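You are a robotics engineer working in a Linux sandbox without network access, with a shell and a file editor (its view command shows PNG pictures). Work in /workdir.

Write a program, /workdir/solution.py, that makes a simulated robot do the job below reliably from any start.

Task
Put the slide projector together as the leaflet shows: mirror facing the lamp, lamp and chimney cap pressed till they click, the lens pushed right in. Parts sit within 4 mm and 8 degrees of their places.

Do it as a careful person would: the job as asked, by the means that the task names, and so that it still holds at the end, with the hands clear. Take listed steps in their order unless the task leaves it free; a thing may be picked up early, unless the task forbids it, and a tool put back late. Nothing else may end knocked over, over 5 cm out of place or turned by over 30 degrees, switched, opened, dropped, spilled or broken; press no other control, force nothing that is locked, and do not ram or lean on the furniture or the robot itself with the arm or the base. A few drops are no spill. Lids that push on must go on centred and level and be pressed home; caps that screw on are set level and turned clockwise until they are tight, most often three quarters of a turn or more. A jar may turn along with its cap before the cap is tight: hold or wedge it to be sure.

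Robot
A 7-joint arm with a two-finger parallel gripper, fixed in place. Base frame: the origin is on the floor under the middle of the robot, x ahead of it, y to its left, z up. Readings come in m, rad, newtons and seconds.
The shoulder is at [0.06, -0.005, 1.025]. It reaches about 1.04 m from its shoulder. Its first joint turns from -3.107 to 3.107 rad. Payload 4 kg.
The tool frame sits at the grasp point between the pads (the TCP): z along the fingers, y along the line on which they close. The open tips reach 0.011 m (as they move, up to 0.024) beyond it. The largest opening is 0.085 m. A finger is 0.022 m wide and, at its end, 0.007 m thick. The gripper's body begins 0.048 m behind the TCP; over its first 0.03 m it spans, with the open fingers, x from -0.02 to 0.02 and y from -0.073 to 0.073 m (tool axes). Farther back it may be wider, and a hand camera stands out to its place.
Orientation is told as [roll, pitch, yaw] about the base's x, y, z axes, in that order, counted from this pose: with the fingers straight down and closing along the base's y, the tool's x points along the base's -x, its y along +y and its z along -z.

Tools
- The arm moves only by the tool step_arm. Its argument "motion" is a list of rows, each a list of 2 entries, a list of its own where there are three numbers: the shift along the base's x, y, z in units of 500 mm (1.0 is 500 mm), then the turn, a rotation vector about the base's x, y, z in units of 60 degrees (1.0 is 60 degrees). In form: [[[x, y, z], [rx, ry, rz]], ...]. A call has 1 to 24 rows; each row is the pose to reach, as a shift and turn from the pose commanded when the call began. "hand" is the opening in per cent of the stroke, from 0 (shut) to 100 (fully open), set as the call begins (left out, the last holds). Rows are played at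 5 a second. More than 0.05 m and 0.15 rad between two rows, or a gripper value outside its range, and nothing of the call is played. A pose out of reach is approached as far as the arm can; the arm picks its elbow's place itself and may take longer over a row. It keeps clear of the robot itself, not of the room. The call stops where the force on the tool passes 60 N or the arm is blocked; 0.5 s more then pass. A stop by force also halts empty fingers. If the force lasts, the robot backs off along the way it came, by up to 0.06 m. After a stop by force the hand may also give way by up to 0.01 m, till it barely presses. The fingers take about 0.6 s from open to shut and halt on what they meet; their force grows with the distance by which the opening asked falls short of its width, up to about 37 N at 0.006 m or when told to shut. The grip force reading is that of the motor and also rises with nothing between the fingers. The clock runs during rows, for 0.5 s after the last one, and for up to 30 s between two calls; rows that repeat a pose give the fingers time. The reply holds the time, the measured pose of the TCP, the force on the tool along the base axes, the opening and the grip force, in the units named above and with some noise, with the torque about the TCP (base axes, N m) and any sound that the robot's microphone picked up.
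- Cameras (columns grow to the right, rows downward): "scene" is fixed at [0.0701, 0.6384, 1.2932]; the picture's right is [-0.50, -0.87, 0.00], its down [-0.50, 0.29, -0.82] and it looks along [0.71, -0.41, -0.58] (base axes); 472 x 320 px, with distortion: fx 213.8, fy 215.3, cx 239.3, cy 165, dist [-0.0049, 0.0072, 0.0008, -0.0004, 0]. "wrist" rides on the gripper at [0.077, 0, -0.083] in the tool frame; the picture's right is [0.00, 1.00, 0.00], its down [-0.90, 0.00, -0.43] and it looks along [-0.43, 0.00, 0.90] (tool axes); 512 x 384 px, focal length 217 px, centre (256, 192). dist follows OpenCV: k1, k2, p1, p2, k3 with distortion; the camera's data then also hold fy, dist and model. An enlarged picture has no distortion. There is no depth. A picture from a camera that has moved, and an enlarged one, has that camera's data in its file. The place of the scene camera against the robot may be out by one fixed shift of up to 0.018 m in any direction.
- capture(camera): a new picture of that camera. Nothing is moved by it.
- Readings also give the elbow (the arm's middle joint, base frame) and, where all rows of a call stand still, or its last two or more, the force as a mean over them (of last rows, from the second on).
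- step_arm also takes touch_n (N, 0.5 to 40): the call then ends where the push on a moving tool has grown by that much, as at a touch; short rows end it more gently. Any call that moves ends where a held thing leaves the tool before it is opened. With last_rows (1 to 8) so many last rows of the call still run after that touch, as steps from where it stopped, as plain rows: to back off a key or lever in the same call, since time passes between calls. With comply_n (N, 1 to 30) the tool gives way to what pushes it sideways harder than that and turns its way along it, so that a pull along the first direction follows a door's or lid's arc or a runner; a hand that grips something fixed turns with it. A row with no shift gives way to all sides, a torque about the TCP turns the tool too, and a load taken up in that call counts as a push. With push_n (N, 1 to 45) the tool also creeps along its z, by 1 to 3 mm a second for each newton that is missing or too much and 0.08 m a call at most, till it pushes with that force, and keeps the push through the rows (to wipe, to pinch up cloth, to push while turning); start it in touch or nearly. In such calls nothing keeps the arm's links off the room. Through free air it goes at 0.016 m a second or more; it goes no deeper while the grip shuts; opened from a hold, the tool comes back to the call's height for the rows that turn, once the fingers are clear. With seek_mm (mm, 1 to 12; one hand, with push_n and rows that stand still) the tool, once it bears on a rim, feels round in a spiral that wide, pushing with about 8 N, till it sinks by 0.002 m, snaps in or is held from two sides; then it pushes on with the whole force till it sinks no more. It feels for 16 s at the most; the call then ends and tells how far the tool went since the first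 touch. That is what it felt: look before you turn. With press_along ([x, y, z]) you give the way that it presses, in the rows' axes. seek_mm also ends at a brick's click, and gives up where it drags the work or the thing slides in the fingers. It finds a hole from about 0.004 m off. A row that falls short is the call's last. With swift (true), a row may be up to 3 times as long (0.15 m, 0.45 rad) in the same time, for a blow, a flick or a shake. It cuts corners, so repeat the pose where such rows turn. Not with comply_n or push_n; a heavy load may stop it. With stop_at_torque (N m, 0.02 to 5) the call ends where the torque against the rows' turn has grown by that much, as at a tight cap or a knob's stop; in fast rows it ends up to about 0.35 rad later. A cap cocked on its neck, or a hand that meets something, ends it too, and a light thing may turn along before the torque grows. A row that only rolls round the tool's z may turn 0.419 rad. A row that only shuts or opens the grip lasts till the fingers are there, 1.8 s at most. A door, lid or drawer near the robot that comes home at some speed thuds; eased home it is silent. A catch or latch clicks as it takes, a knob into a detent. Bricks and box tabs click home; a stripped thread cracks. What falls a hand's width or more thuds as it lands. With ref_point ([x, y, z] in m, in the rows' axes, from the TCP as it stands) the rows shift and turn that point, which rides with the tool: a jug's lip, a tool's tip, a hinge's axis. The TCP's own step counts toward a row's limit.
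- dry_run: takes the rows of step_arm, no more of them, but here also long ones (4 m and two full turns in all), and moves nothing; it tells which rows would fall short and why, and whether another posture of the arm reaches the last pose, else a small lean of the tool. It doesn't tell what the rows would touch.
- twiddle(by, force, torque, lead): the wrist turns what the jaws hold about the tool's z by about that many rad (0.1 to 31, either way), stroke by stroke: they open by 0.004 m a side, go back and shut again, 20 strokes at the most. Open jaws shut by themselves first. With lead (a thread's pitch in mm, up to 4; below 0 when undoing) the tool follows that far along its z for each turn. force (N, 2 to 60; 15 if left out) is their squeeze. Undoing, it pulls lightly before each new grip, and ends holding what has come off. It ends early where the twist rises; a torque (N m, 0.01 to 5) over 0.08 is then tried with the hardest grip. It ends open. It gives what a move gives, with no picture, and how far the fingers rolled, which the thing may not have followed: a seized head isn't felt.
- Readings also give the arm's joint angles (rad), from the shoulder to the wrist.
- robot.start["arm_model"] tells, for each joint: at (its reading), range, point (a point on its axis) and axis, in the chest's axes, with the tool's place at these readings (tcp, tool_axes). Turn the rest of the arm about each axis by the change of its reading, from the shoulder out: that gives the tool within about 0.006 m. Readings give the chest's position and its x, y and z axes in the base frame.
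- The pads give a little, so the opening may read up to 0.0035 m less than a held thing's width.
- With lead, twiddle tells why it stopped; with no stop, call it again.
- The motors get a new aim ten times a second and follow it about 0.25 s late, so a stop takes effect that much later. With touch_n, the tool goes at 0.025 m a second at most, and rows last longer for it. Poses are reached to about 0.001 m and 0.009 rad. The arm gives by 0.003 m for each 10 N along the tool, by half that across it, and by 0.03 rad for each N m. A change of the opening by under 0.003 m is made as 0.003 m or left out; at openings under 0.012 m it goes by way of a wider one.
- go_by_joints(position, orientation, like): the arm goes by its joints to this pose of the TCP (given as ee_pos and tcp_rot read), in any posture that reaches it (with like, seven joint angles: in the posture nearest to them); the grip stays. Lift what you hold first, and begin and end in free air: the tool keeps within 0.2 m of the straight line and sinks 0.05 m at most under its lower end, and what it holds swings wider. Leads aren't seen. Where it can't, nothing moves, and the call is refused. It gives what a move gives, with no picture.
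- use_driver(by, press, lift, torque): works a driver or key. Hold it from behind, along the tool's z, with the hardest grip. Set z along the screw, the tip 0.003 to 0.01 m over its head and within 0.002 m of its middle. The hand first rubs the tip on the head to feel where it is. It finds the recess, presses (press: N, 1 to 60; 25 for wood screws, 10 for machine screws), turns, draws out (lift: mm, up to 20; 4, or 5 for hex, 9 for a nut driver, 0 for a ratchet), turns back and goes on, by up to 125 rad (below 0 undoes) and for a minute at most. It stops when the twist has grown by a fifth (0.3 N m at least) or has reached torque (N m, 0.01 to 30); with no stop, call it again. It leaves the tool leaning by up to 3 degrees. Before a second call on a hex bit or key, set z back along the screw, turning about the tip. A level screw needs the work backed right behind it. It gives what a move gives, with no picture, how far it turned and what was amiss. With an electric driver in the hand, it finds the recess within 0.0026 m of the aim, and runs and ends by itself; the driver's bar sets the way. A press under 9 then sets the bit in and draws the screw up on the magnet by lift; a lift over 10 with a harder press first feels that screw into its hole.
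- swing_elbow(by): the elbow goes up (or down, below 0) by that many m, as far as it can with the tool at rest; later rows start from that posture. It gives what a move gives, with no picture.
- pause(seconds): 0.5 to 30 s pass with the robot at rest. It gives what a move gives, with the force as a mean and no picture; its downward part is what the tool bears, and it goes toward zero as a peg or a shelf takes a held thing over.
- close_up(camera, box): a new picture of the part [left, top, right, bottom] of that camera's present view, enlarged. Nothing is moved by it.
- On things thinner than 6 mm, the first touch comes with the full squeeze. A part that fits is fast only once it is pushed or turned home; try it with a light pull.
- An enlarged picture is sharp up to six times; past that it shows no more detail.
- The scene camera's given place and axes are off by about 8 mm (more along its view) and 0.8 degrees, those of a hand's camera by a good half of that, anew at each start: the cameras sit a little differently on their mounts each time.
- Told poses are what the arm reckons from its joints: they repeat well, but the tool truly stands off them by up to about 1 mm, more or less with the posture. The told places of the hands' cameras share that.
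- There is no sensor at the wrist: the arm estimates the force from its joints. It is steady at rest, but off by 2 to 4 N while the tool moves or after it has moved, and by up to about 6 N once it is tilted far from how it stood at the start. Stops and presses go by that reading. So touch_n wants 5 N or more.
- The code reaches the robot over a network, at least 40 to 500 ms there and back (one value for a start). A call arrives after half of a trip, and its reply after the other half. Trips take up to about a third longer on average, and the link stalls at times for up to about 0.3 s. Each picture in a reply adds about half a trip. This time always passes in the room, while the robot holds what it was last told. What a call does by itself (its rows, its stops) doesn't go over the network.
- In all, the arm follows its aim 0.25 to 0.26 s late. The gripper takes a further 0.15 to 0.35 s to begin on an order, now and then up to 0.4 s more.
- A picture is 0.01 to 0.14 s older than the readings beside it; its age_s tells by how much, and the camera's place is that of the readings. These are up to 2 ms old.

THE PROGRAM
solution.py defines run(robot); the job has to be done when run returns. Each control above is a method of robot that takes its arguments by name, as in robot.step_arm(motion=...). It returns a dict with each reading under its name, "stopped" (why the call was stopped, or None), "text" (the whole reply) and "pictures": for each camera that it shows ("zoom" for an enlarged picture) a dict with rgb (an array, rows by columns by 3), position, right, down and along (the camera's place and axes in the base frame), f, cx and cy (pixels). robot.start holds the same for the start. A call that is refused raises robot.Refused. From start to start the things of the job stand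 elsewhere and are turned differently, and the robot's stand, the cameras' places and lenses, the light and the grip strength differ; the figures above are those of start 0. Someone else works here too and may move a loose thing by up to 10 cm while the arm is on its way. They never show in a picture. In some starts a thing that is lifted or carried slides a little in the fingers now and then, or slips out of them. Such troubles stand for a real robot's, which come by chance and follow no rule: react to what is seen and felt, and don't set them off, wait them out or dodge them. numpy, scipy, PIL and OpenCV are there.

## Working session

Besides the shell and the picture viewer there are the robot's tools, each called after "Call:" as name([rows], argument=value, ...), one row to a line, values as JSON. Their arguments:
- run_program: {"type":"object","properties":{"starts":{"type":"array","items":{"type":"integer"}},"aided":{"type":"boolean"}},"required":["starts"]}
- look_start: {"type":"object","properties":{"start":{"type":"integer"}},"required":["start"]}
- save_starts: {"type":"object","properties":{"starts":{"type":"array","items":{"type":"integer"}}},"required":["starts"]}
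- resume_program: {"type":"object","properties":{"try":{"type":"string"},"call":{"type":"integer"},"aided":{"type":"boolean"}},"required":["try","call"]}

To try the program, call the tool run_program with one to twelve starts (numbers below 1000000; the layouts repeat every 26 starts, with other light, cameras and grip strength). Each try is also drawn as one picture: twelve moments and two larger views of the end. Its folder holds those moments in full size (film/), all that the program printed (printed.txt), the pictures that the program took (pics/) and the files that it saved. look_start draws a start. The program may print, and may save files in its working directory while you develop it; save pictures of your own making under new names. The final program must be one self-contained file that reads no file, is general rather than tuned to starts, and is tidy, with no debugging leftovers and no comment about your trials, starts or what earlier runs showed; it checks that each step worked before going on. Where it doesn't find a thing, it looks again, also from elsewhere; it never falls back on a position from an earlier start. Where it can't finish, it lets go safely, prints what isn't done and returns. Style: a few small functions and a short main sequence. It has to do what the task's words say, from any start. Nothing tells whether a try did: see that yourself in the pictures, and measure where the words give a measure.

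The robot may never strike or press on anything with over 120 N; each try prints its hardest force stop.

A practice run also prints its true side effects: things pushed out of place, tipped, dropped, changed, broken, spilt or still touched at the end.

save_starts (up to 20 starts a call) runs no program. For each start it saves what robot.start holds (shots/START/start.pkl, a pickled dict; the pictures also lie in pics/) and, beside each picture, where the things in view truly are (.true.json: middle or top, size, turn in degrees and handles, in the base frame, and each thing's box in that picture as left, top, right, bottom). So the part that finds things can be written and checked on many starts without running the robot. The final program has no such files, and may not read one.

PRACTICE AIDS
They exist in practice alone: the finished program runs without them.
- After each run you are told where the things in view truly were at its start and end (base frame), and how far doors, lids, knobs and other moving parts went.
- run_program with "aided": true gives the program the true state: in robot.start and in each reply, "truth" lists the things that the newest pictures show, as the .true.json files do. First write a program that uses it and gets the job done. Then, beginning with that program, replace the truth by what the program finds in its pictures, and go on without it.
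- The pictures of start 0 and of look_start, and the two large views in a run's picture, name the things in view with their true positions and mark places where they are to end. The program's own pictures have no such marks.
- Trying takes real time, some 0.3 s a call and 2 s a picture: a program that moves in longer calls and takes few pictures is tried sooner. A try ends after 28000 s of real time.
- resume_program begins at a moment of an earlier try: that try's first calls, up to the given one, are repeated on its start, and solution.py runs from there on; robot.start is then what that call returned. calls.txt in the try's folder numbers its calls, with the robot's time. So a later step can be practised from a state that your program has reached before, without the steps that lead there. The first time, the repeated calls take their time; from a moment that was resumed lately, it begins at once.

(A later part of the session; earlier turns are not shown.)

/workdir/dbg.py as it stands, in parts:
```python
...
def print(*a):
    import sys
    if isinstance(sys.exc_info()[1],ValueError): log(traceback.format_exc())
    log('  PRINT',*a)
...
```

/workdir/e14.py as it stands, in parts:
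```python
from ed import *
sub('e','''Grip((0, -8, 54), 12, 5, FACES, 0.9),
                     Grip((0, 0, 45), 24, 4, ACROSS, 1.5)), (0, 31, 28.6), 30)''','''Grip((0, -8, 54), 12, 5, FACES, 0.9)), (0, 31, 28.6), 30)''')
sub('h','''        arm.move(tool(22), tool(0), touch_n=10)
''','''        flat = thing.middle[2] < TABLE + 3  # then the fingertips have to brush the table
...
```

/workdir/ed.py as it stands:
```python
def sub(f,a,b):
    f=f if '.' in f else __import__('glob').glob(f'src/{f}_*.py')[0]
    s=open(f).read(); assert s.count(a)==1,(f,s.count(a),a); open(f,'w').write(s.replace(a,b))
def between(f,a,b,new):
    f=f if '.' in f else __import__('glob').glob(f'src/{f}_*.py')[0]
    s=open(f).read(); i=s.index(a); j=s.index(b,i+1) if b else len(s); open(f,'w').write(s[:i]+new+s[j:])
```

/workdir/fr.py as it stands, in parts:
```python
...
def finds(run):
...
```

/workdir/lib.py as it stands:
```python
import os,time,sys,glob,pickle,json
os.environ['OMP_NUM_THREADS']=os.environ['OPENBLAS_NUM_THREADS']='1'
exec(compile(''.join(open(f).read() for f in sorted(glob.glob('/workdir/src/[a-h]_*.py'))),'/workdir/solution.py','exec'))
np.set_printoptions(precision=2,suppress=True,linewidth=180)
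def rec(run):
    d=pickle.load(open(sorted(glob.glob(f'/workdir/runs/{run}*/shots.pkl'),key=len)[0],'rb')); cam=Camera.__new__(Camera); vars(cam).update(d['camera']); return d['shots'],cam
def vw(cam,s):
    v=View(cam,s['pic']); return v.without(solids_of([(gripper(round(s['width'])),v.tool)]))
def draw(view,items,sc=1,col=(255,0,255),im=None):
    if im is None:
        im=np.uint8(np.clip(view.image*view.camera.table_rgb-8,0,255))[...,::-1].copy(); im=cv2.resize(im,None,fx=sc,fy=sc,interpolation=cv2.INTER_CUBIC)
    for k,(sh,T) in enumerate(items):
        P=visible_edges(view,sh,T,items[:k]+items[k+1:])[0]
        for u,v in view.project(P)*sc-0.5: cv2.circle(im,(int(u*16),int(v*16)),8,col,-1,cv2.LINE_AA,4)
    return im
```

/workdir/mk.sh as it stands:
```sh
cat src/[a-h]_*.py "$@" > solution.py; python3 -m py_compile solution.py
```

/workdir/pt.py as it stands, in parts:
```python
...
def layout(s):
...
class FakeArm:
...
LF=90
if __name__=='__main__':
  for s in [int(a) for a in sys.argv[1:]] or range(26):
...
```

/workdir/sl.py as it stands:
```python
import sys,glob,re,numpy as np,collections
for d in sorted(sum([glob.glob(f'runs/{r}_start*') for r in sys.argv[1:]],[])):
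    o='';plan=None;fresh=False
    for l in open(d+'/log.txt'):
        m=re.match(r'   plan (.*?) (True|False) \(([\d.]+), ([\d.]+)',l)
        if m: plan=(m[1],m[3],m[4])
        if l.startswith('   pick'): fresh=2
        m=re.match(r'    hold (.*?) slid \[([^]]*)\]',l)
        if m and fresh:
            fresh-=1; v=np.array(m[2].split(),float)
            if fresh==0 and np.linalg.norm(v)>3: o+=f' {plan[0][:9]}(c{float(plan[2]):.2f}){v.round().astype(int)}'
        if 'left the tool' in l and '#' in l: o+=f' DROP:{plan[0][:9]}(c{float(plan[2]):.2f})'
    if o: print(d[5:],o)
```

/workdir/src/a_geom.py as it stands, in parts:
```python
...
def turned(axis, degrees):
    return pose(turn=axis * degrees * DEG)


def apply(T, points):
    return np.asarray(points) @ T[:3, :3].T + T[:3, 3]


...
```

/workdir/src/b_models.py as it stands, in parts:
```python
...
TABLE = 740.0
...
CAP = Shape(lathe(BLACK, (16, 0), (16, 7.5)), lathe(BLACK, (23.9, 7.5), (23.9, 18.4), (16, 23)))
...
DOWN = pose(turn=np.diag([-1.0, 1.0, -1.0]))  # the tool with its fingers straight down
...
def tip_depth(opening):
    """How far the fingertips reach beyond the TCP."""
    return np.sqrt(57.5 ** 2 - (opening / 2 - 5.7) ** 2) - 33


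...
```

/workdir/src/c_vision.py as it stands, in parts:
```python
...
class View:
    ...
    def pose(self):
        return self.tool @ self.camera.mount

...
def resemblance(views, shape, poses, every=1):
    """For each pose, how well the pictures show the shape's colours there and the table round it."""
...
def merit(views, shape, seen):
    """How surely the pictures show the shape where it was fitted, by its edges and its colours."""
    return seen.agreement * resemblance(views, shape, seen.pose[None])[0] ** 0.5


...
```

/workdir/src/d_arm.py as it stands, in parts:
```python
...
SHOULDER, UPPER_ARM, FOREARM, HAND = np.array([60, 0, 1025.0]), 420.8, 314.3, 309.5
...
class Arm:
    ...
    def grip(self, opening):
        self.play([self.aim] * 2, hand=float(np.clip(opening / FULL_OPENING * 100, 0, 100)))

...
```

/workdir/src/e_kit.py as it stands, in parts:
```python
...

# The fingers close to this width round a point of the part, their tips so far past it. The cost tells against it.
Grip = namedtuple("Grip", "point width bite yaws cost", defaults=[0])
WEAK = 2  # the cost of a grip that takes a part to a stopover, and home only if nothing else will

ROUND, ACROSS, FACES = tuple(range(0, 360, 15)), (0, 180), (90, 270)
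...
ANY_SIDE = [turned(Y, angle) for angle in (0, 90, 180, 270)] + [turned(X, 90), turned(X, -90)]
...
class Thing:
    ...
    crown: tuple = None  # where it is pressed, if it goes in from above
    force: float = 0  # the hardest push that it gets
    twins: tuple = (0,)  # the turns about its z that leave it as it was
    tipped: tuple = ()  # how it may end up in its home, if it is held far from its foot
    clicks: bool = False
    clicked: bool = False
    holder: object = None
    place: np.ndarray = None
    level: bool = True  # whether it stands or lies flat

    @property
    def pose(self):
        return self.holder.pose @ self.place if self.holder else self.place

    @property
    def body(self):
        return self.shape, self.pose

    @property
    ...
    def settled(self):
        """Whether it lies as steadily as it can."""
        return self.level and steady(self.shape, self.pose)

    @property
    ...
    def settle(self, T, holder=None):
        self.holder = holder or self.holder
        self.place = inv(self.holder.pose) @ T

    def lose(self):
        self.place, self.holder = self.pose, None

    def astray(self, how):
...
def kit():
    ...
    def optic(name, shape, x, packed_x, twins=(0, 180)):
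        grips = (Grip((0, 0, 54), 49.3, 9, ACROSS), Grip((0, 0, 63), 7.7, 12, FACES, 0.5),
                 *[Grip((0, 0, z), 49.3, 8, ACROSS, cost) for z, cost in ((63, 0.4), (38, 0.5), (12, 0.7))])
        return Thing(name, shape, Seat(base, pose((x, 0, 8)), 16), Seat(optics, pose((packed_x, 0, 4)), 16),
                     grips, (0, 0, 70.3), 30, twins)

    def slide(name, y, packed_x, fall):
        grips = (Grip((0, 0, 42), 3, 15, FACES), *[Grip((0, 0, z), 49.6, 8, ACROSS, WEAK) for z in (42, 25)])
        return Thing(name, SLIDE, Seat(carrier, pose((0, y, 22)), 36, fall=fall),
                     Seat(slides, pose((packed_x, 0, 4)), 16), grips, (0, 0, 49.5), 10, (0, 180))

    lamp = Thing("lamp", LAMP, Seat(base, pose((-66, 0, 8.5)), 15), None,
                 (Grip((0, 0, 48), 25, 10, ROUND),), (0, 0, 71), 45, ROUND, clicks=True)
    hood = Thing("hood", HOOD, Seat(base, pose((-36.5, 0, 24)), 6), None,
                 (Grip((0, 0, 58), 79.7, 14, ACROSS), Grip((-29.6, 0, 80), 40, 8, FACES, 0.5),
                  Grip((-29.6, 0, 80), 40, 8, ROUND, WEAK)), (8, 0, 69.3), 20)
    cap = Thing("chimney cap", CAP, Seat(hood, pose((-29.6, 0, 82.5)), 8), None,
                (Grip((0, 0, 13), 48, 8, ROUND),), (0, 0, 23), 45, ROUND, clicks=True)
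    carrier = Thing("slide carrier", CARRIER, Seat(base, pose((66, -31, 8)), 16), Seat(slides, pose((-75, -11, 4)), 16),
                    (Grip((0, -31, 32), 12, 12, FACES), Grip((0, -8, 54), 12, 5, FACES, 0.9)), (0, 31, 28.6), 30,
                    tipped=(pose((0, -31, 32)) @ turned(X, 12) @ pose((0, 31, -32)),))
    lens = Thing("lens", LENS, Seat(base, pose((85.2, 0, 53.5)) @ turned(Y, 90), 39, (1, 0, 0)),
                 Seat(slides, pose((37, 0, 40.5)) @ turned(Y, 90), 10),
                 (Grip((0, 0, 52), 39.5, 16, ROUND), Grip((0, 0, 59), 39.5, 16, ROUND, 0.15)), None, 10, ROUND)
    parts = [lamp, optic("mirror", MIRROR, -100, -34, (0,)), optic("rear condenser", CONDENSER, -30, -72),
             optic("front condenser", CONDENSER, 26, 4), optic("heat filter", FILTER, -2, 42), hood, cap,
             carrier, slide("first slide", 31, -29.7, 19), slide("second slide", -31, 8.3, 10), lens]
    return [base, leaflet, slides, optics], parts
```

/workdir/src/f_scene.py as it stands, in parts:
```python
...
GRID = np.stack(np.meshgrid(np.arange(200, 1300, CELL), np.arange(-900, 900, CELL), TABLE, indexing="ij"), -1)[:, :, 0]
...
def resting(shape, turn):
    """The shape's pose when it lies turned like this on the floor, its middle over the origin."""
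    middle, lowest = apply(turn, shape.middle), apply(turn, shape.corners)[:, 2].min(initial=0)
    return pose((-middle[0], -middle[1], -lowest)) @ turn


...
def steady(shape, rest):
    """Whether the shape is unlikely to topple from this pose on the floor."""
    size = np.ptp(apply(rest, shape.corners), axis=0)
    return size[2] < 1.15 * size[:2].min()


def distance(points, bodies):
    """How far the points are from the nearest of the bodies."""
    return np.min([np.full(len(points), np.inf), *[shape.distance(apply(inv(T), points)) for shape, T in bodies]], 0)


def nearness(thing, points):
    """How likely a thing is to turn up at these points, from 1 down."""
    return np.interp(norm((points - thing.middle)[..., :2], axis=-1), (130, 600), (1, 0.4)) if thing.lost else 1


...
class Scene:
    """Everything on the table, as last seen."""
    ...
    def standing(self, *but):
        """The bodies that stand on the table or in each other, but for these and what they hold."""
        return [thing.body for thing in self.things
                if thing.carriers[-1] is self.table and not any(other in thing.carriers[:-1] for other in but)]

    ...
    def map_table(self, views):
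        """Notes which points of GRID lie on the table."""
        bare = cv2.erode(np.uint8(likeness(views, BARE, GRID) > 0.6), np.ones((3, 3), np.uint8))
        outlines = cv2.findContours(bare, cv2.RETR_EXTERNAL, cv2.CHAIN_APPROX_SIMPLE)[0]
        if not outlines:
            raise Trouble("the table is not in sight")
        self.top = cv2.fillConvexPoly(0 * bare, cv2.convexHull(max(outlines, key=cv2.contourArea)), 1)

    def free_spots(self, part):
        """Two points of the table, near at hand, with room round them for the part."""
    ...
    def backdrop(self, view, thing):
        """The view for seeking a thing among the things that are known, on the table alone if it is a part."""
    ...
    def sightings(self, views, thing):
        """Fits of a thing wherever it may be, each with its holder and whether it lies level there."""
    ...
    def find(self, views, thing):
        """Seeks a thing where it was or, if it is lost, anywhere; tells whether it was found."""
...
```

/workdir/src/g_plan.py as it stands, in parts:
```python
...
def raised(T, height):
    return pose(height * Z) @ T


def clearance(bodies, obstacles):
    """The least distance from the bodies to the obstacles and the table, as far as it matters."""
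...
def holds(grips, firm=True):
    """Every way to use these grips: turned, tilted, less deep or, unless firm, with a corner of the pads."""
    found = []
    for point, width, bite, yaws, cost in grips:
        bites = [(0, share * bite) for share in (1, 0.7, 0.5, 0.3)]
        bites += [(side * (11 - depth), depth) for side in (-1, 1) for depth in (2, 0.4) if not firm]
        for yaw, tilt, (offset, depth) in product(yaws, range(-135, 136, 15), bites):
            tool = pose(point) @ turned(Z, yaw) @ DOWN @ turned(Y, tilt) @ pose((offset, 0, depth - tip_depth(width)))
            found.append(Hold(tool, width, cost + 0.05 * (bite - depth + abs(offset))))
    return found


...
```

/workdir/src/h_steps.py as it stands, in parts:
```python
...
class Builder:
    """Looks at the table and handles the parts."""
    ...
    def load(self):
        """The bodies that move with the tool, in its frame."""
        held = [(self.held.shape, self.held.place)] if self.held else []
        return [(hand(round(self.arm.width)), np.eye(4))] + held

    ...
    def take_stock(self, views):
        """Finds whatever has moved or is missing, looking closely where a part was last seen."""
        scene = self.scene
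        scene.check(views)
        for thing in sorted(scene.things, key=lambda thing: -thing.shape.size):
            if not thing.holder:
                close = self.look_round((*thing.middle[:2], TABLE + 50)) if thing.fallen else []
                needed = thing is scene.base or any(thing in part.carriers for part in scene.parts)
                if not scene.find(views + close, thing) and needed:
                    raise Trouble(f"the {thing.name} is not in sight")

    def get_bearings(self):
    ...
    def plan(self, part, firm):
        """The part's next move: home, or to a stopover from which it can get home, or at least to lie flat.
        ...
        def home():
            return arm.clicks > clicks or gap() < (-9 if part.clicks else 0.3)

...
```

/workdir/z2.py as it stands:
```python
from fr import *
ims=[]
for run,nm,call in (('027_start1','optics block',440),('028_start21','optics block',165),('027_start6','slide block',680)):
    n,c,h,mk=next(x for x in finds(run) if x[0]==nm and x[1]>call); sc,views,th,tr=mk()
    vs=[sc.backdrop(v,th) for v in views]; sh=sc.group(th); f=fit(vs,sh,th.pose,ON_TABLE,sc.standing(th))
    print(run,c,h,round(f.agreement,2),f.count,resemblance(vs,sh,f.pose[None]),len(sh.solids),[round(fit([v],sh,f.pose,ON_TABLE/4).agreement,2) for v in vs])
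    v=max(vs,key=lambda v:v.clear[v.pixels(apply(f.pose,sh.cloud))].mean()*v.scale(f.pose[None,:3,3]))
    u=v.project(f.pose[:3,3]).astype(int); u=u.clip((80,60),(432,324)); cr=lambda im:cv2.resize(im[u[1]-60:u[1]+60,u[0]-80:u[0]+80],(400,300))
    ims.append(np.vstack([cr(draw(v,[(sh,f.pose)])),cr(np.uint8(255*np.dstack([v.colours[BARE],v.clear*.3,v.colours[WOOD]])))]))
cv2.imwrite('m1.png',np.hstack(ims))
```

View /workdir/m1.png

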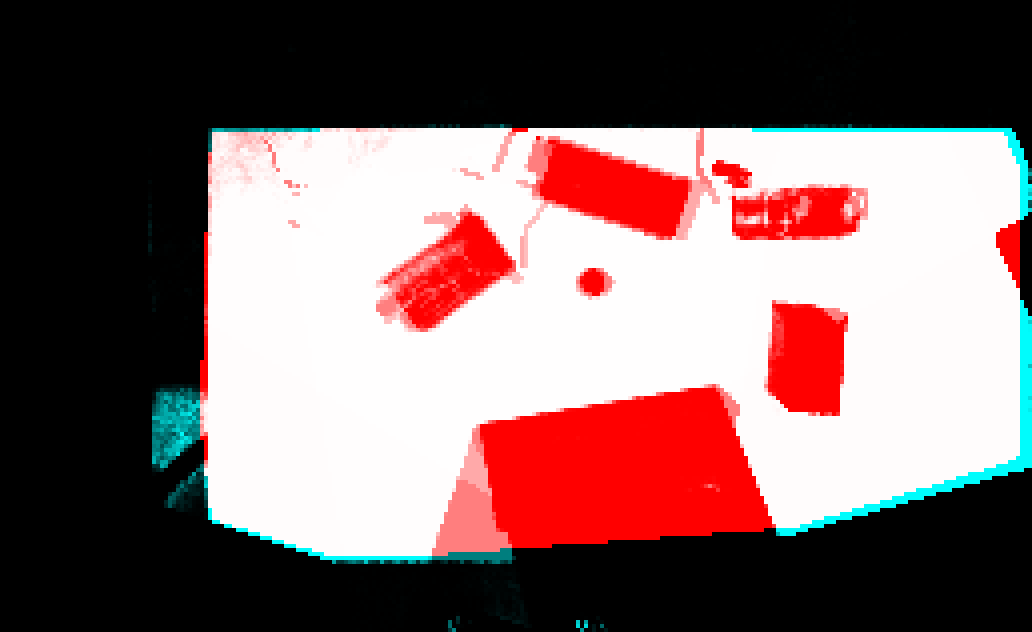

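```bash
cd /workdir && cat src/b_models.py; python3 sl.py 031 032 033 036 039 040 041 | grep DROP | sed 's/ [a-z ]*(c[0-9.]*)\[[^]]*\]//g'
```

```text
# ---------------------------------------------------------------- the kit and the gripper

TABLE = 740.0
DECK = 23.2  # the top of the projector's base


def plate(colour, sides=(-1, 1)):
    """A frame with a round glass that shows on these sides."""
    return Shape(box(colour, span(7.7), span(49.3), (0, 70.3)),
                 rims=[bore((side * 3.85, 0, 45.9), 20.1, side * X) for side in sides])


MIRROR, CONDENSER, FILTER = plate(BLACK, [1]), plate(GOLD), plate(GREEN)
BASE = Shape(
    box(SLATE, span(250), span(103.8), (2, DECK)),
    box(SLATE, (85.4, 124.7), span(51.2), (DECK, 83)),
    *[box(STEEL, (-112, 39), span(5.7, y), (DECK, 29)) for y in (-33.7, 33.7)],
    rims=[*[slot(span(8.9, x), span(50.9), DECK) for x in (-100, -30, -2, 26)],
          slot(span(13.1, 66), span(51.2), DECK), bore((-66, 0, DECK), 11.3, Z),
          bore((85.4, 0, 53.3), 16.7, -X), bore((124.7, 0, 53.3), 16.9, X)])
HOOD = Shape(box(SLATE, span(158.3), span(79.7), (0, 69.3)),
             lathe(SLATE, (20.1, 69.3), (20.1, 89.4), x=-29.6),
             rims=[bore((-29.6, 0, 89.4), 17, Z), bore((79.2, 0, 29.8), 19.8, X)])
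CARRIER = Shape(box(RED, span(11.9), span(50, 31), (0, 16)),
                box(RED, span(11.9), span(125.2), (16, 28.6)),
                *[box(RED, span(11.9), y, (28.6, 57.4)) for y in ((-62.6, -50.1), span(24), (50.1, 62.6))])
LAMP = Shape(lathe(STEEL, (9.5, 0), (11, 1.5), (11, 20)),
             lathe(WHITE, (11.3, 20), (12.5, 23), (12.5, 60)),
             lathe(BLACK, (12.5, 60), (11.8, 65.5), (4.9, 71)))
CAP = Shape(lathe(BLACK, (16, 0), (16, 7.5)), lathe(BLACK, (23.9, 7.5), (23.9, 18.4), (16, 23)))
LENS = Shape(lathe(STEEL, (14.2, 0), (16, 2), (16, 38.2)), lathe(BLACK, (19.7, 38.2), (19.7, 57.3)))
SLIDE = Shape(box(WHITE, span(3), span(49.6), (0, 49.5)))
OPTICS_BLOCK = Shape(box(WOOD, span(199.2), span(79.7), (0, 19.6)), rims=[bore((77.8, 0, 19.6), 11.4, Z)])
SLIDE_BLOCK = Shape(box(WOOD, span(199.9), span(110.1), (0, 19.4)))
LEAFLET = Shape(placed(turned(Y, 26.5), box(WHITE, (0, 3), span(421), (0, 297))))
LEAFLET_ROOM = placed(turned(Y, 26.5), box(ANY, (-8, 12), span(450), (-5, 310)))

DOWN = pose(turn=np.diag([-1.0, 1.0, -1.0]))  # the tool with its fingers straight down
FULL_OPENING = 85.3


def tip_depth(opening):
    """How far the fingertips reach beyond the TCP."""
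    return np.sqrt(57.5 ** 2 - (opening / 2 - 5.7) ** 2) - 33


def pad_marks():
    """The pale sides of the two open pads, by which the camera finds its place on the hand."""
    tip, half = tip_depth(FULL_OPENING), FULL_OPENING / 2
    sides = [box(ANY, (10.9, 11), (k * (half + 1.45), k * (half + 6.6)), (tip - 36.9, tip - 3)) for k in (-1, 1)]
    return Shape(*sides, rims=[line((-10.8, y, tip - 36), (-10.8, y, tip - 3), X, X) for y in (-half, half)])


@lru_cache(maxsize=None)
def gripper(opening):
    """The fingers and the palm, in the tool frame."""
    tip, half = tip_depth(opening), opening / 2
    fingers = [(11, 0, 7, 0, 37.5), (11, 7, 13, 7, 38), (13.5, 2, 20, 38, 45), (13.5, 2, 33, 45, 60)]
    solids = [box(BLACK, span(2 * x), (side * (half + y0), side * (half + y1)), (tip - z0, tip - z1))
              for x, y0, y1, z0, z1 in fingers for side in (-1, 1)]
    link, spread_by = box(BLACK, span(39), span(14), (0, 64)), np.arcsin((half - 5.7) / 57.5)
    links = [placed(pose((0, side * 12.7, -78), -side * spread_by * X), link) for side in (-1, 1)]
    return Shape(*solids, *links, box(BLACK, span(39), span(150), (-48, -90)))


@lru_cache(maxsize=None)
def hand(opening):
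    """The gripper, and the wrist and the camera with room to spare, in the tool frame."""
    return Shape(*gripper(opening).solids,
                 lathe(BLACK, (53, -370), (51, -125), (46, -84)),
                 box(BLACK, (-62, -37), span(44), (-72, -140)),
                 box(BLACK, (40, 75), span(30), (-100, -135)),
                 box(BLACK, (40, 96), span(100), (-128, -200)),
                 placed(pose((77, 0, -83)) @ turned(Y, -25.5), box(BLACK, span(40), span(40), (3, -44))))
031_start6 DROP:front con(c0.00)
032_start49 DROP:rear cond(c0.00)
033_start53 DROP:first sli(c0.53) DROP:first sli(c0.53)
033_start69  DROP:first sli(c0.53)
036_start65  DROP:front con(c0.00) DROP:front con(c0.00)
036_start67  DROP:lamp(c0.15)
039_start80 DROP:hood(c0.12)
039_start83  DROP:lamp(c0.25)
039_start84 DROP:hood(c0.35)
039_start85 DROP:lens(c0.24)
040_start127  DROP:heat filt(c0.00) DROP:first sli(c1.00) DROP:first sli(c1.91) DROP:lens(c0.24)
040_start88 DROP:lens(c0.24)
041_start148  DROP:front con(c0.00)
```

```bash
cd /workdir && cat drop2.py
```

```text
# ======== practice: lay carrier and slides flat on purpose
_pick=Builder.pick; _dropped=set()
def _dpick(self,part,hold):
    _pick(self,part,hold); arm=self.arm
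    if part.name in _dropped or part.name not in WHICH: return
    _dropped.add(part.name)
    spot=self.scene.free_spots(part)[D.rng.integers(2)]
    T=facing(spot+(D.rng.uniform(90,150))*Z,D.rng.uniform(5,25),D.rng.uniform(110,250))
    self.fly(above(T,self.load,self.scene.standing())); self.travel(T); arm.grip(arm.width+20)
    log(f'  DROP {part.name}'); arm.move(raised(arm.aim,40)); raise Trouble('test drop')
Builder.pick=_dpick
WHICH=('first slide','second slide')
def _run(robot):
    b=Builder(robot); D.rng=np.random.default_rng(int(abs(b.arm.pose[:3,3].sum())*1000)); b.persist(b.get_bearings); bad=[]
    for part in [p for p in b.scene.parts if p.name in ('hood','slide carrier',*WHICH)]:
        if getattr(part.home.holder,'name','') in bad: continue
        try: b.persist(b.install,part)
        except Trouble:
            bad.append(part.name); log('  FAILED',part.name)
            if b.held: b.arm.grip(85)
            if part.holder is not b.scene.table: b.scene.parts.remove(part)
    builtins.print('failed',bad); b.rise()
ATTEMPTS=4
```

```bash
cd /workdir && cat > mc.py <<'E'
# offline: drop parts flat at random and see whether the planner gets them home.  mc.py seed n names...
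import pt; from pt import *
seed,n=int(sys.argv[1]),int(sys.argv[2]); names=sys.argv[3:]; import collections
def case(s,k,rng):
    sc=layout(s); sc.leaflet.settle(pose((0,0,0))@pose((max(sc.leaflet.pose[0,3],930),sc.leaflet.pose[1,3]-60,TABLE)),sc.table)
    for part in sc.parts[:k]: part.holder,part.place=part.home.holder,part.home.place
    part=sc.parts[k]; src=part.middle; dst=part.home.pose[:3,3]
    rests=[r for r in (resting(part.shape,t) for t in ANY_SIDE) if steady(part.shape,r)]
    while True:
        t=rng.uniform(0,1)**2; p=src+(dst-src)*t+rng.normal(0,70,3); p[2]=TABLE
        T=pose(p)@turned(Z,rng.uniform(0,360))@rests[rng.integers(len(rests))]
        if p[0]>450 and clearance([(part.shape,raised(T,0))],sc.standing(part))>-0.01: break
    part.settle(T,sc.table); part.level=True
    return sc,part
def solve(sc,part):
    b=Builder.__new__(Builder); b.scene=sc; b.arm=FakeArm(); b.whim=0; tag=''
    for rep in range(5):
        p=b.plan(part,True) or b.plan(part,False)
        if not p: return tag+' NONE'
        tag+=f' {p.hold.width:.0f}{getattr(p.seat.holder,"name","T")[0]}'
        part.holder,part.place=p.seat.holder,p.seat.place
        if part.holder is part.home.holder: return tag
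    return tag+' NONE'
if __name__=='__main__':
  for name in names:
    k=[p.name for p in Scene().parts].index(name); bad=[]; t0=time.time(); tags=collections.Counter()
    for i in range(n):
        rng=np.random.default_rng([seed,k,i]); s=int(rng.integers(26)); sc,part=case(s,k,rng); T=part.pose
        gap=min(clearance([(part.shape,raised(T,1)),],[o]) if False else o[0].distance(apply(inv(o[1])@T,part.shape.cloud)).min() for o in sc.standing(part))
        tag=solve(sc,part); tags[tag]+=1
        if 'NONE' in tag: bad.append(f'{i}:L{s} r{norm((apply(T,part.shape.middle)-SHOULDER)[:2]):.0f} g{gap:.0f}{tag[:-5]}')
    print(name,len(bad),'of',n,round(time.time()-t0),'s',bad,dict(tags.most_common(6)),flush=True)
E
(timeout 560 python3 mc.py 1 40 'front condenser' 'mirror' lamp lens > p1.txt & timeout 560 python3 mc.py 1 40 'first slide' 'chimney cap' > p2.txt; wait; cat p1.txt p2.txt)
```

```text
front condenser 1 of 40 312 s ['35:L9 r760 g51'] {' 49T 49b': 22, ' 49b': 8, ' 49T 49o 49b': 5, ' 49o 49b': 4, ' NONE': 1}
first slide 4 of 40 123 s ['12:L23 r815 g12', '19:L10 r652 g5', '29:L15 r577 g3', '32:L23 r814 g19'] {' 50T 50s': 14, ' 50T 50s 3s': 12, ' 50s': 10, ' NONE': 4}
chimney cap 21 of 40 92 s ['0:L18 r764 g72', '2:L13 r507 g26', '5:L7 r660 g59', '11:L22 r735 g17', '12:L21 r826 g47', '13:L12 r650 g26', '15:L1 r773 g65', '16:L21 r747 g97', '18:L23 r606 g28', '23:L8 r593 g58', '24:L9 r757 g10', '25:L9 r737 g103', '26:L18 r695 g47', '27:L10 r669 g104', '31:L17 r556 g25', '32:L10 r539 g12', '34:L18 r753 g80', '35:L20 r615 g93', '36:L25 r783 g34', '37:L0 r730 g73', '38:L16 r622 g22'] {' NONE': 21, ' 48h': 19}
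```

```bash
cd /workdir && cat > e23.py <<'E'
from ed import *
sub('e','''# The fingers close to this width round a point of the part, their tips so far past it. The cost tells against it.
Grip = namedtuple("Grip", "point width bite yaws cost", defaults=[0])
''','''# The fingers close to this width round a point of the part, their tips so far past it. They close across
# the part's z or, with a roll of 90 degrees, along it. The cost tells against the grip.
Grip = namedtuple("Grip", "point width bite yaws cost roll", defaults=[0, 0])
''')
sub('g','''    for point, width, bite, yaws, cost in grips:
''','''    for point, width, bite, yaws, cost, roll in grips:
''')
sub('g','''            tool = pose(point) @ turned(Z, yaw) @ DOWN @ turned(Y, tilt) @ pose((offset, 0, depth - tip_depth(width)))
''','''            frame = pose(point) @ turned(X, roll) @ turned(Z, yaw) @ DOWN @ turned(Y, tilt)
            tool = frame @ pose((offset, 0, depth - tip_depth(width)))
''')
sub('e','''for z, cost in ((63, 0.4), (38, 0.5), (12, 0.7))])
''','''for z, cost in ((63, 0.4), (38, 0.5), (12, 0.7))],
                 Grip((0, 0, 35), 70.3, 8, ACROSS, WEAK, 90))
''')
sub('e','''*[Grip((0, 0, z), 49.6, 8, ACROSS, WEAK) for z in (42, 25)])
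''','''*[Grip((0, 0, z), 49.6, 8, ACROSS, WEAK) for z in (42, 25)],
                 Grip((0, 0, 25), 49.5, 8, ACROSS, WEAK, 90))
''')
sub('e','''Grip((0, -8, 54), 12, 5, FACES, 0.9)), (0, 31, 28.6), 30,
                    tipped=''','''Grip((0, -8, 54), 12, 5, FACES, 0.9),
                     Grip((0, 0, 46), 24, 8, ACROSS, WEAK), Grip((0, -6, 36.7), 41.4, 8, ACROSS, WEAK, 90)),
                    (0, 31, 28.6), 30, tipped=''')
sub('e','''        """Whether it lies as steadily as it can."""
        return self.level and steady(self.shape, self.pose)
''','''        """Whether it lies as steadily as it can, and not upside down."""
        return self.level and steady(self.shape, self.pose) and self.pose[2, 2] > -0.5
''')
sub('f','''    return size[2] < 1.15 * size[:2].min()
''','''    return shape is CAP or size[2] < 1.15 * size[:2].min()
''')
# searching farther afield
sub('e','''    level: bool = True  # whether it stands or lies flat
''','''    level: bool = True  # whether it stands or lies flat
    scope: float = 0  # how far from where it was lost it is sought first
''')
sub('e','''        self.place, self.holder = self.pose, None
''','''        self.place, self.holder, self.scope = self.pose, None, 130
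''')
sub('f','''    return np.interp(norm((points - thing.middle)[..., :2], axis=-1), (130, 600), (1, 0.4)) if thing.lost else 1
''','''    if not thing.lost:
        return 1
    return np.interp(norm((points - thing.middle)[..., :2], axis=-1) - thing.scope, (0, 470), (1, 0.4))
''')
sub('h','''                if not scene.find(views + close, thing) and needed:
''','''                if not scene.find(views + close, thing) and needed:
                    thing.scope += 500
''')
sub('f','''        self.top = cv2.fillConvexPoly(0 * bare, cv2.convexHull(max(outlines, key=cv2.contourArea)), 1)
''','''        top = cv2.fillConvexPoly(0 * bare, cv2.convexHull(max(outlines, key=cv2.contourArea)), 1)
        self.top = cv2.erode(top, np.ones((3, 3), np.uint8))
''')
sub('f','''GRID) > 0.6), np.ones((3, 3), np.uint8))''','''GRID) > 0.6), np.ones((5, 5), np.uint8))''')
sub('c','''    return seen.agreement * resemblance(''','''    return seen.support / (seen.count + 25) * resemblance(''')
E
python3 e23.py; cat > t20.py <<'E'
from fr import *
for name,call,h,make in finds('041_start140'):
    if name=='lamp':
        sc,views,th,truth=make(); sc.map_table(views[:4])
        print('top y range',GRID[sc.top>0][:,1].min(),GRID[sc.top>0][:,1].max(),GRID[sc.top>0][:,0].min(),GRID[sc.top>0][:,0].max())
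        vs=[sc.backdrop(v,th) for v in views]
        for seen,holder,level in sc.sightings(vs,th):
            print(apply(seen.pose,th.shape.middle).round(),round(seen.agreement,2),seen.count,round(merit(vs,th.shape,seen),2),level)
        break
E
python3 t20.py; (timeout 500 python3 mc.py 1 40 'slide carrier' 'front condenser'  > p1.txt & timeout 500 python3 mc.py 1 40 'first slide' 'chimney cap' > p2.txt; wait; cat p1.txt p2.txt); grep -l finds t?.py z2.py; cat t7.py
```

```text
top y range -522.0 899.0 445.0 1152.0
[879. 460. 753.] 0.38 35 0.14 True
[504. 385. 752.] 0.26 216 0.12 True
[497. 371. 753.] 0.49 206 0.25 True
[499. 350. 752.] 0.11 288 0.06 True
[706. 141. 753.] 0.14 799 0.08 True
[502. 375. 752.] 0.26 206 0.14 True
[677. 142. 752.] 0.14 834 0.07 True
[710. 136. 753.] 0.11 807 0.06 True
slide carrier 0 of 40 172 s [] {' 24T 24s 12b': 22, ' 24s 12b': 17, ' 41T 24s 12b': 1}
first slide 0 of 40 139 s [] {' 50T 50s': 18, ' 50T 50s 3s': 12, ' 50s': 10}
chimney cap 0 of 40 102 s [] {' 48h': 31, ' 48T 48h': 6, ' 48T 48T 48T 48h': 2, ' 48T 48T 48h': 1}
t6.py
t7.py
t8.py
z2.py
from fr import *
# lists all the sightings of one recorded search: t7.py RUN name call
run,name,call=sys.argv[1],sys.argv[2],int(sys.argv[3])
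for n,c,h,mk in finds(run):
    if n==name and c==call:
        sc,views,th,tr=mk(); print([(t['centre'],t['yaw'],t['tilt']) for t in tr])
        vs,shape=[sc.backdrop(v,th) for v in views],sc.group(th); out=[]
        for seen,holder,level in sc.sightings(vs,th):
            m=apply(seen.pose,shape.middle)
            out.append((merit(vs,shape,seen),seen.agreement,m.round(),np.degrees(np.arccos(seen.pose[2,2].clip(-1,1))).round(),round(apply(seen.pose,shape.corners)[:,2].min()-TABLE,1),getattr(holder,'name',level)))
        for o in sorted(out,key=lambda o:-o[0])[:12]: print('%.2f %.2f'%o[:2],*o[2:])
```

```bash
cd /workdir && grep -n "roll\|scope\|CAP or\|count + 25" src/*.py | cut -c1-150; cat t6.py; cat t8.py; awk 'length>120' src/*.py
```

```text
src/a_geom.py:164:    out = circle(48)[:, :2] @ [np.roll(normal, 1), np.cross(normal, np.roll(normal, 1))]
src/c_vision.py:120:        count = int(np.sqrt(size @ np.roll(size, 1)))
src/c_vision.py:270:    return seen.support / (seen.count + 25) * resemblance(views, shape, seen.pose[None])[0] ** 0.5
src/d_arm.py:23:    elbow, roll, pitch, spin = joints(T)
src/d_arm.py:24:    return np.min([elbow - 0.3, 2.4 - elbow, 2.4 - abs(roll), pitch - 0.3, 1.95 - pitch, 3 - abs(spin)], 0)
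src/d_arm.py:127:        elbow, roll, pitch, spin = map(float, joints(T))
src/d_arm.py:128:        like = [azimuth(T[:3, 3] - HAND * T[:3, 2]) * DEG, 0.3, 0, elbow, roll, pitch, spin]
src/e_kit.py:6:# the part's z or, with a roll of 90 degrees, along it. The cost tells against the grip.
src/e_kit.py:7:Grip = namedtuple("Grip", "point width bite yaws cost roll", defaults=[0, 0])
src/e_kit.py:59:    scope: float = 0  # how far from where it was lost it is sought first
src/e_kit.py:142:        self.place, self.holder, self.scope = self.pose, None, 130
src/f_scene.py:26:    return shape is CAP or size[2] < 1.15 * size[:2].min()
src/f_scene.py:38:    return np.interp(norm((points - thing.middle)[..., :2], axis=-1) - thing.scope, (0, 470), (1, 0.4))
src/g_plan.py:30:    for point, width, bite, yaws, cost, roll in grips:
src/g_plan.py:34:            frame = pose(point) @ turned(X, roll) @ turned(Z, yaw) @ DOWN @ turned(Y, tilt)
src/h_steps.py:117:                    thing.scope += 500
from fr import *
# replays the recorded searches for lost parts
for run in sys.argv[1:]:
    seen=set(); o=''
    for n,c,h,mk in finds(run):
        if h is not None or c<30 or n=='leaflet' or n in seen: continue
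        sc,views,th,tr=mk(); seen.add(n)
        if not th.home: continue
        t0=time.time(); _m=lib.merit; log=[]
        def mm(v,sh,s): r=_m(v,sh,s); log.append(r); return r
        lib.merit=mm; r=sc.find(views,th); lib.merit=_m
        o+=f' {n[:3]}{n.split()[-1][:3]}#{c}:{log[-1]:.2f}'
        if r and tr:
            m=apply(th.pose,th.shape.middle); t=min(tr,key=lambda t:norm(np.array(t['centre'])*1e3-m)); e=norm(np.array(t['centre'])*1e3-m); tl=np.degrees(np.arccos(min(1,th.pose[2,2])))
            if e>2.5 or (abs(tl-t['tilt'])>4 and n!='lens'): o+=f"(e{e:.0f} t{tl:.0f}/{t['tilt']} {getattr(th.holder,'name',th.level)})"
        elif not r: o+='(NONE)'
    print(run,o,flush=True)
from fr import *
# replays the last look-over
for run in sys.argv[1:]:
    L=[f for f in finds(run) if f[0]=='base']; n=[i for i,f in enumerate(L) if len(f[3]()[1])==3][0 if run.endswith('26') else -1]; sc,views,th,tr=L[n][3](); sc.find(views,th); o=''
    for p in sc.parts:
        if p.holder is p.home.holder:
            home=p.nearest_home.pose; old=p.place; sc.follow(views,p,[home],spread((.5,.5,1.2),.8,home),0)
            if p.place is not old: o+=f' {p.name[:3]}(%.1f,%.1f,%.0f)'%p.misfit+('' if p.seated else '!!')
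    print(run[4:],o,flush=True)
```

```bash
cd /workdir && (timeout 550 python3 t6.py 031_start6 032_start49 033_start53 033_start69 036_start65 036_start67 039_start80 > p1.txt 2>&1 & timeout 550 python3 t6.py 039_start83 039_start84 039_start85 040_start127 040_start88 041_start148 041_start140 > p2.txt 2>&1; wait; cat p1.txt p2.txt | cut -c1-250)
cat > t21.py <<'E'
import pt; from pt import *
d=pickle.load(open('sc148.pkl','rb')); sc=Scene(); sc.top=d.pop('top'); P={t.name:t for t in sc.things}; P['table']=sc.table
for n,(h,pl,lv) in d.items(): P[n].holder,P[n].place,P[n].level=P[h],pl,lv
b=Builder.__new__(Builder); b.scene=sc; b.arm=FakeArm(); b.whim=0; part=P['front condenser']
for rep in range(5):
    t0=time.time(); p=b.plan(part,True) or b.plan(part,False)
    if not p: print('NONE'); break
    print(p.hold.width,p.hold.cost,(part.pose@p.hold.tool)[:3,2:].T,getattr(p.seat.holder,'name','T'),round(time.time()-t0))
    part.holder,part.place=p.seat.holder,p.seat.place
    if part.holder is part.home.holder: break
E
timeout 200 python3 t21.py
```

```text
031_start6  frocon#118:0.27
032_start49  reacon#93:0.40
033_start53  hoohoo#172:0.41 firsli#271:0.34
033_start69  firsli#220:0.41
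036_start65  frocon#105:0.48 chicap#199:0.48
036_start67  lamlam#45:0.40 mirmir#106:0.37
039_start80  hoohoo#153:0.36
039_start83  lamlam#46:0.39
039_start84  hoohoo#151:0.29(e17 t108/72 False)
039_start85  lenlen#277:0.32
040_start127  heafil#127:0.51 firsli#269:0.60 slicar#379:0.02(NONE)
040_start88  lenlen#271:0.36
041_start148  frocon#124:0.42
041_start140  lamlam#40:0.10(NONE)
70.3 2.75 [[  0.25   0.07  -0.97]
 [794.32 276.69 759.78]] T 10
49.3 0.8 [[  0.75  -0.43  -0.5 ]
 [495.11 305.53 761.29]] base 1
```

```bash
cd /workdir && sh mk.sh dbg.py && cat cm.py && cat le.py | head -30
```

```text
# very compact per-part log: python3 cm.py RUNGLOB [part]
import sys,glob,re
for f in sorted(glob.glob(f'runs/{sys.argv[1]}*/log.txt')):
    out=[]; o=''; ins=False; lows=[]
    for l in open(f):
        l=l.strip(); w=l.split()
        if not w: continue
        if l.startswith('=='): out.append(o); o=' '.join(x[:4] for x in l.split('(')[0][3:].split())+':'
        elif w[0]=='fit':
            v=[float(x) for x in re.findall(r'-?\d+\.\d*',l)[1:7]]; m=max(map(abs,v[:3])); a=max(map(abs,v[3:])); n=l.split(']')[1].split()
            if (float(w[1])<0.3 or m>3.5 or a>3.5) and not (n[1]=='lamp' and float(w[1])>0.25 and a<4): o+=f' {n[1][:4]}{w[1][1:]}({m:.0f},{a:.0f}°)'
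        elif w[0] in('press','pinch','draw_base_nearer'): o+=' |'+w[0][:5]; ins=True; last=w[0]
        elif w[0] in('pick','put','inspect'): last=w[0]; ins=False
        elif w[0]=='hold':
            a,b=[[float(x) for x in g.split()] for g in re.findall(r'\[([^]]*)\]',l)[:2]]
            if max(map(abs,a))>3 or max(map(abs,b))>2.5: o+=f'<slid{a}err{b}>'.replace(' ','')
        elif w[0]=='insert': o+=' '; ins=True
        elif w[0]=='/insert': ins=False
        elif w[0]=='plan' and 'base' not in l and 'hood' not in l[18:] and 'carrier' not in l[20:]: o+=' PLAN'+('-' if 'None' in l else '>')
        elif w[0][0]=='#' and w[1]!='pic':
            if ins and 'seek' in l: o+='S'
            elif ins and 'push_n' in l: o+=re.search(r'push_n=(\d)',l).group(1).replace('6','')
            m=re.search(r'heard: (\w+)',l)
            if m: o+='*' if m.group(1)=='snap' else '*'+m.group(1)
        elif w[0]=='INSTALLED':
            v=[float(x) for x in re.findall(r'-?\d+\.\d*',l)[:3]]
            if v[0]>1.5 or abs(v[1])>1.5 or v[2]>2.5: o+=str(v).replace(' ','')
        elif w[0]=='!!': o+=' !!'+l[11:].replace('the arm stopped: stopped in row','row').replace('the force on the tool changed','touch;').split(';')[0][:45]+'!!'
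        elif w[0]=='find' and ('False' in l or float(re.search(r'(True|False) (\S+)',l).group(2))<0.2): o+=' f:'+''.join(x[:4] for x in w[1:3] if not x.isdigit())+('+' if 'True' in l else '-')+re.search(r'(True|False) (\S+)',l).group(2)[1:]
        elif 'Error' in l: o+=' '+l
        elif w[0]=='end': o+=' END '+w[1]
    out.append(o); res=[]
    for o in out:
        if o and (len(sys.argv)<3 or sys.argv[2] in o[:10]) and not o.strip().endswith(':') and (not res or o!=res[-1]): res.append(o.strip())
    print('##',f.split('/')[1][4:],' '.join(res))
# true end offsets of the parts, from the last pictures: le.py RUN
import sys,glob,pickle,numpy as np
for f in sorted(glob.glob(f'runs/{sys.argv[1]}*/shots.pkl')):
    S=pickle.load(open(f,'rb'))['shots']; T={}
    for s in S[-3:]:
        for t in s['truth']: T[t['name'],tuple(t['centre'])]=t
    b=[t for t in T.values() if t['name']=='projector base']
    if not b: continue
    b=b[0]; a=np.radians(b['yaw']); R=np.array([[np.cos(a),np.sin(a),0],[-np.sin(a),np.cos(a),0],[0,0,1]]); o=''
    for t in sorted(T.values(),key=lambda t:t['name']):
        if t['name'] in('projection lens','lamp hood','slide carrier','mountain slide','chimney cap'):
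            p=R@(np.array(t['centre'])-b['centre'])*1e3; o+=f" {t['name'].split()[-1]}({p[0]:.1f},{p[1]:.0f},{t['centre'][2]*1e3:.0f},t{t['tilt']})"
    print(f.split('/')[1][4:],o)
```

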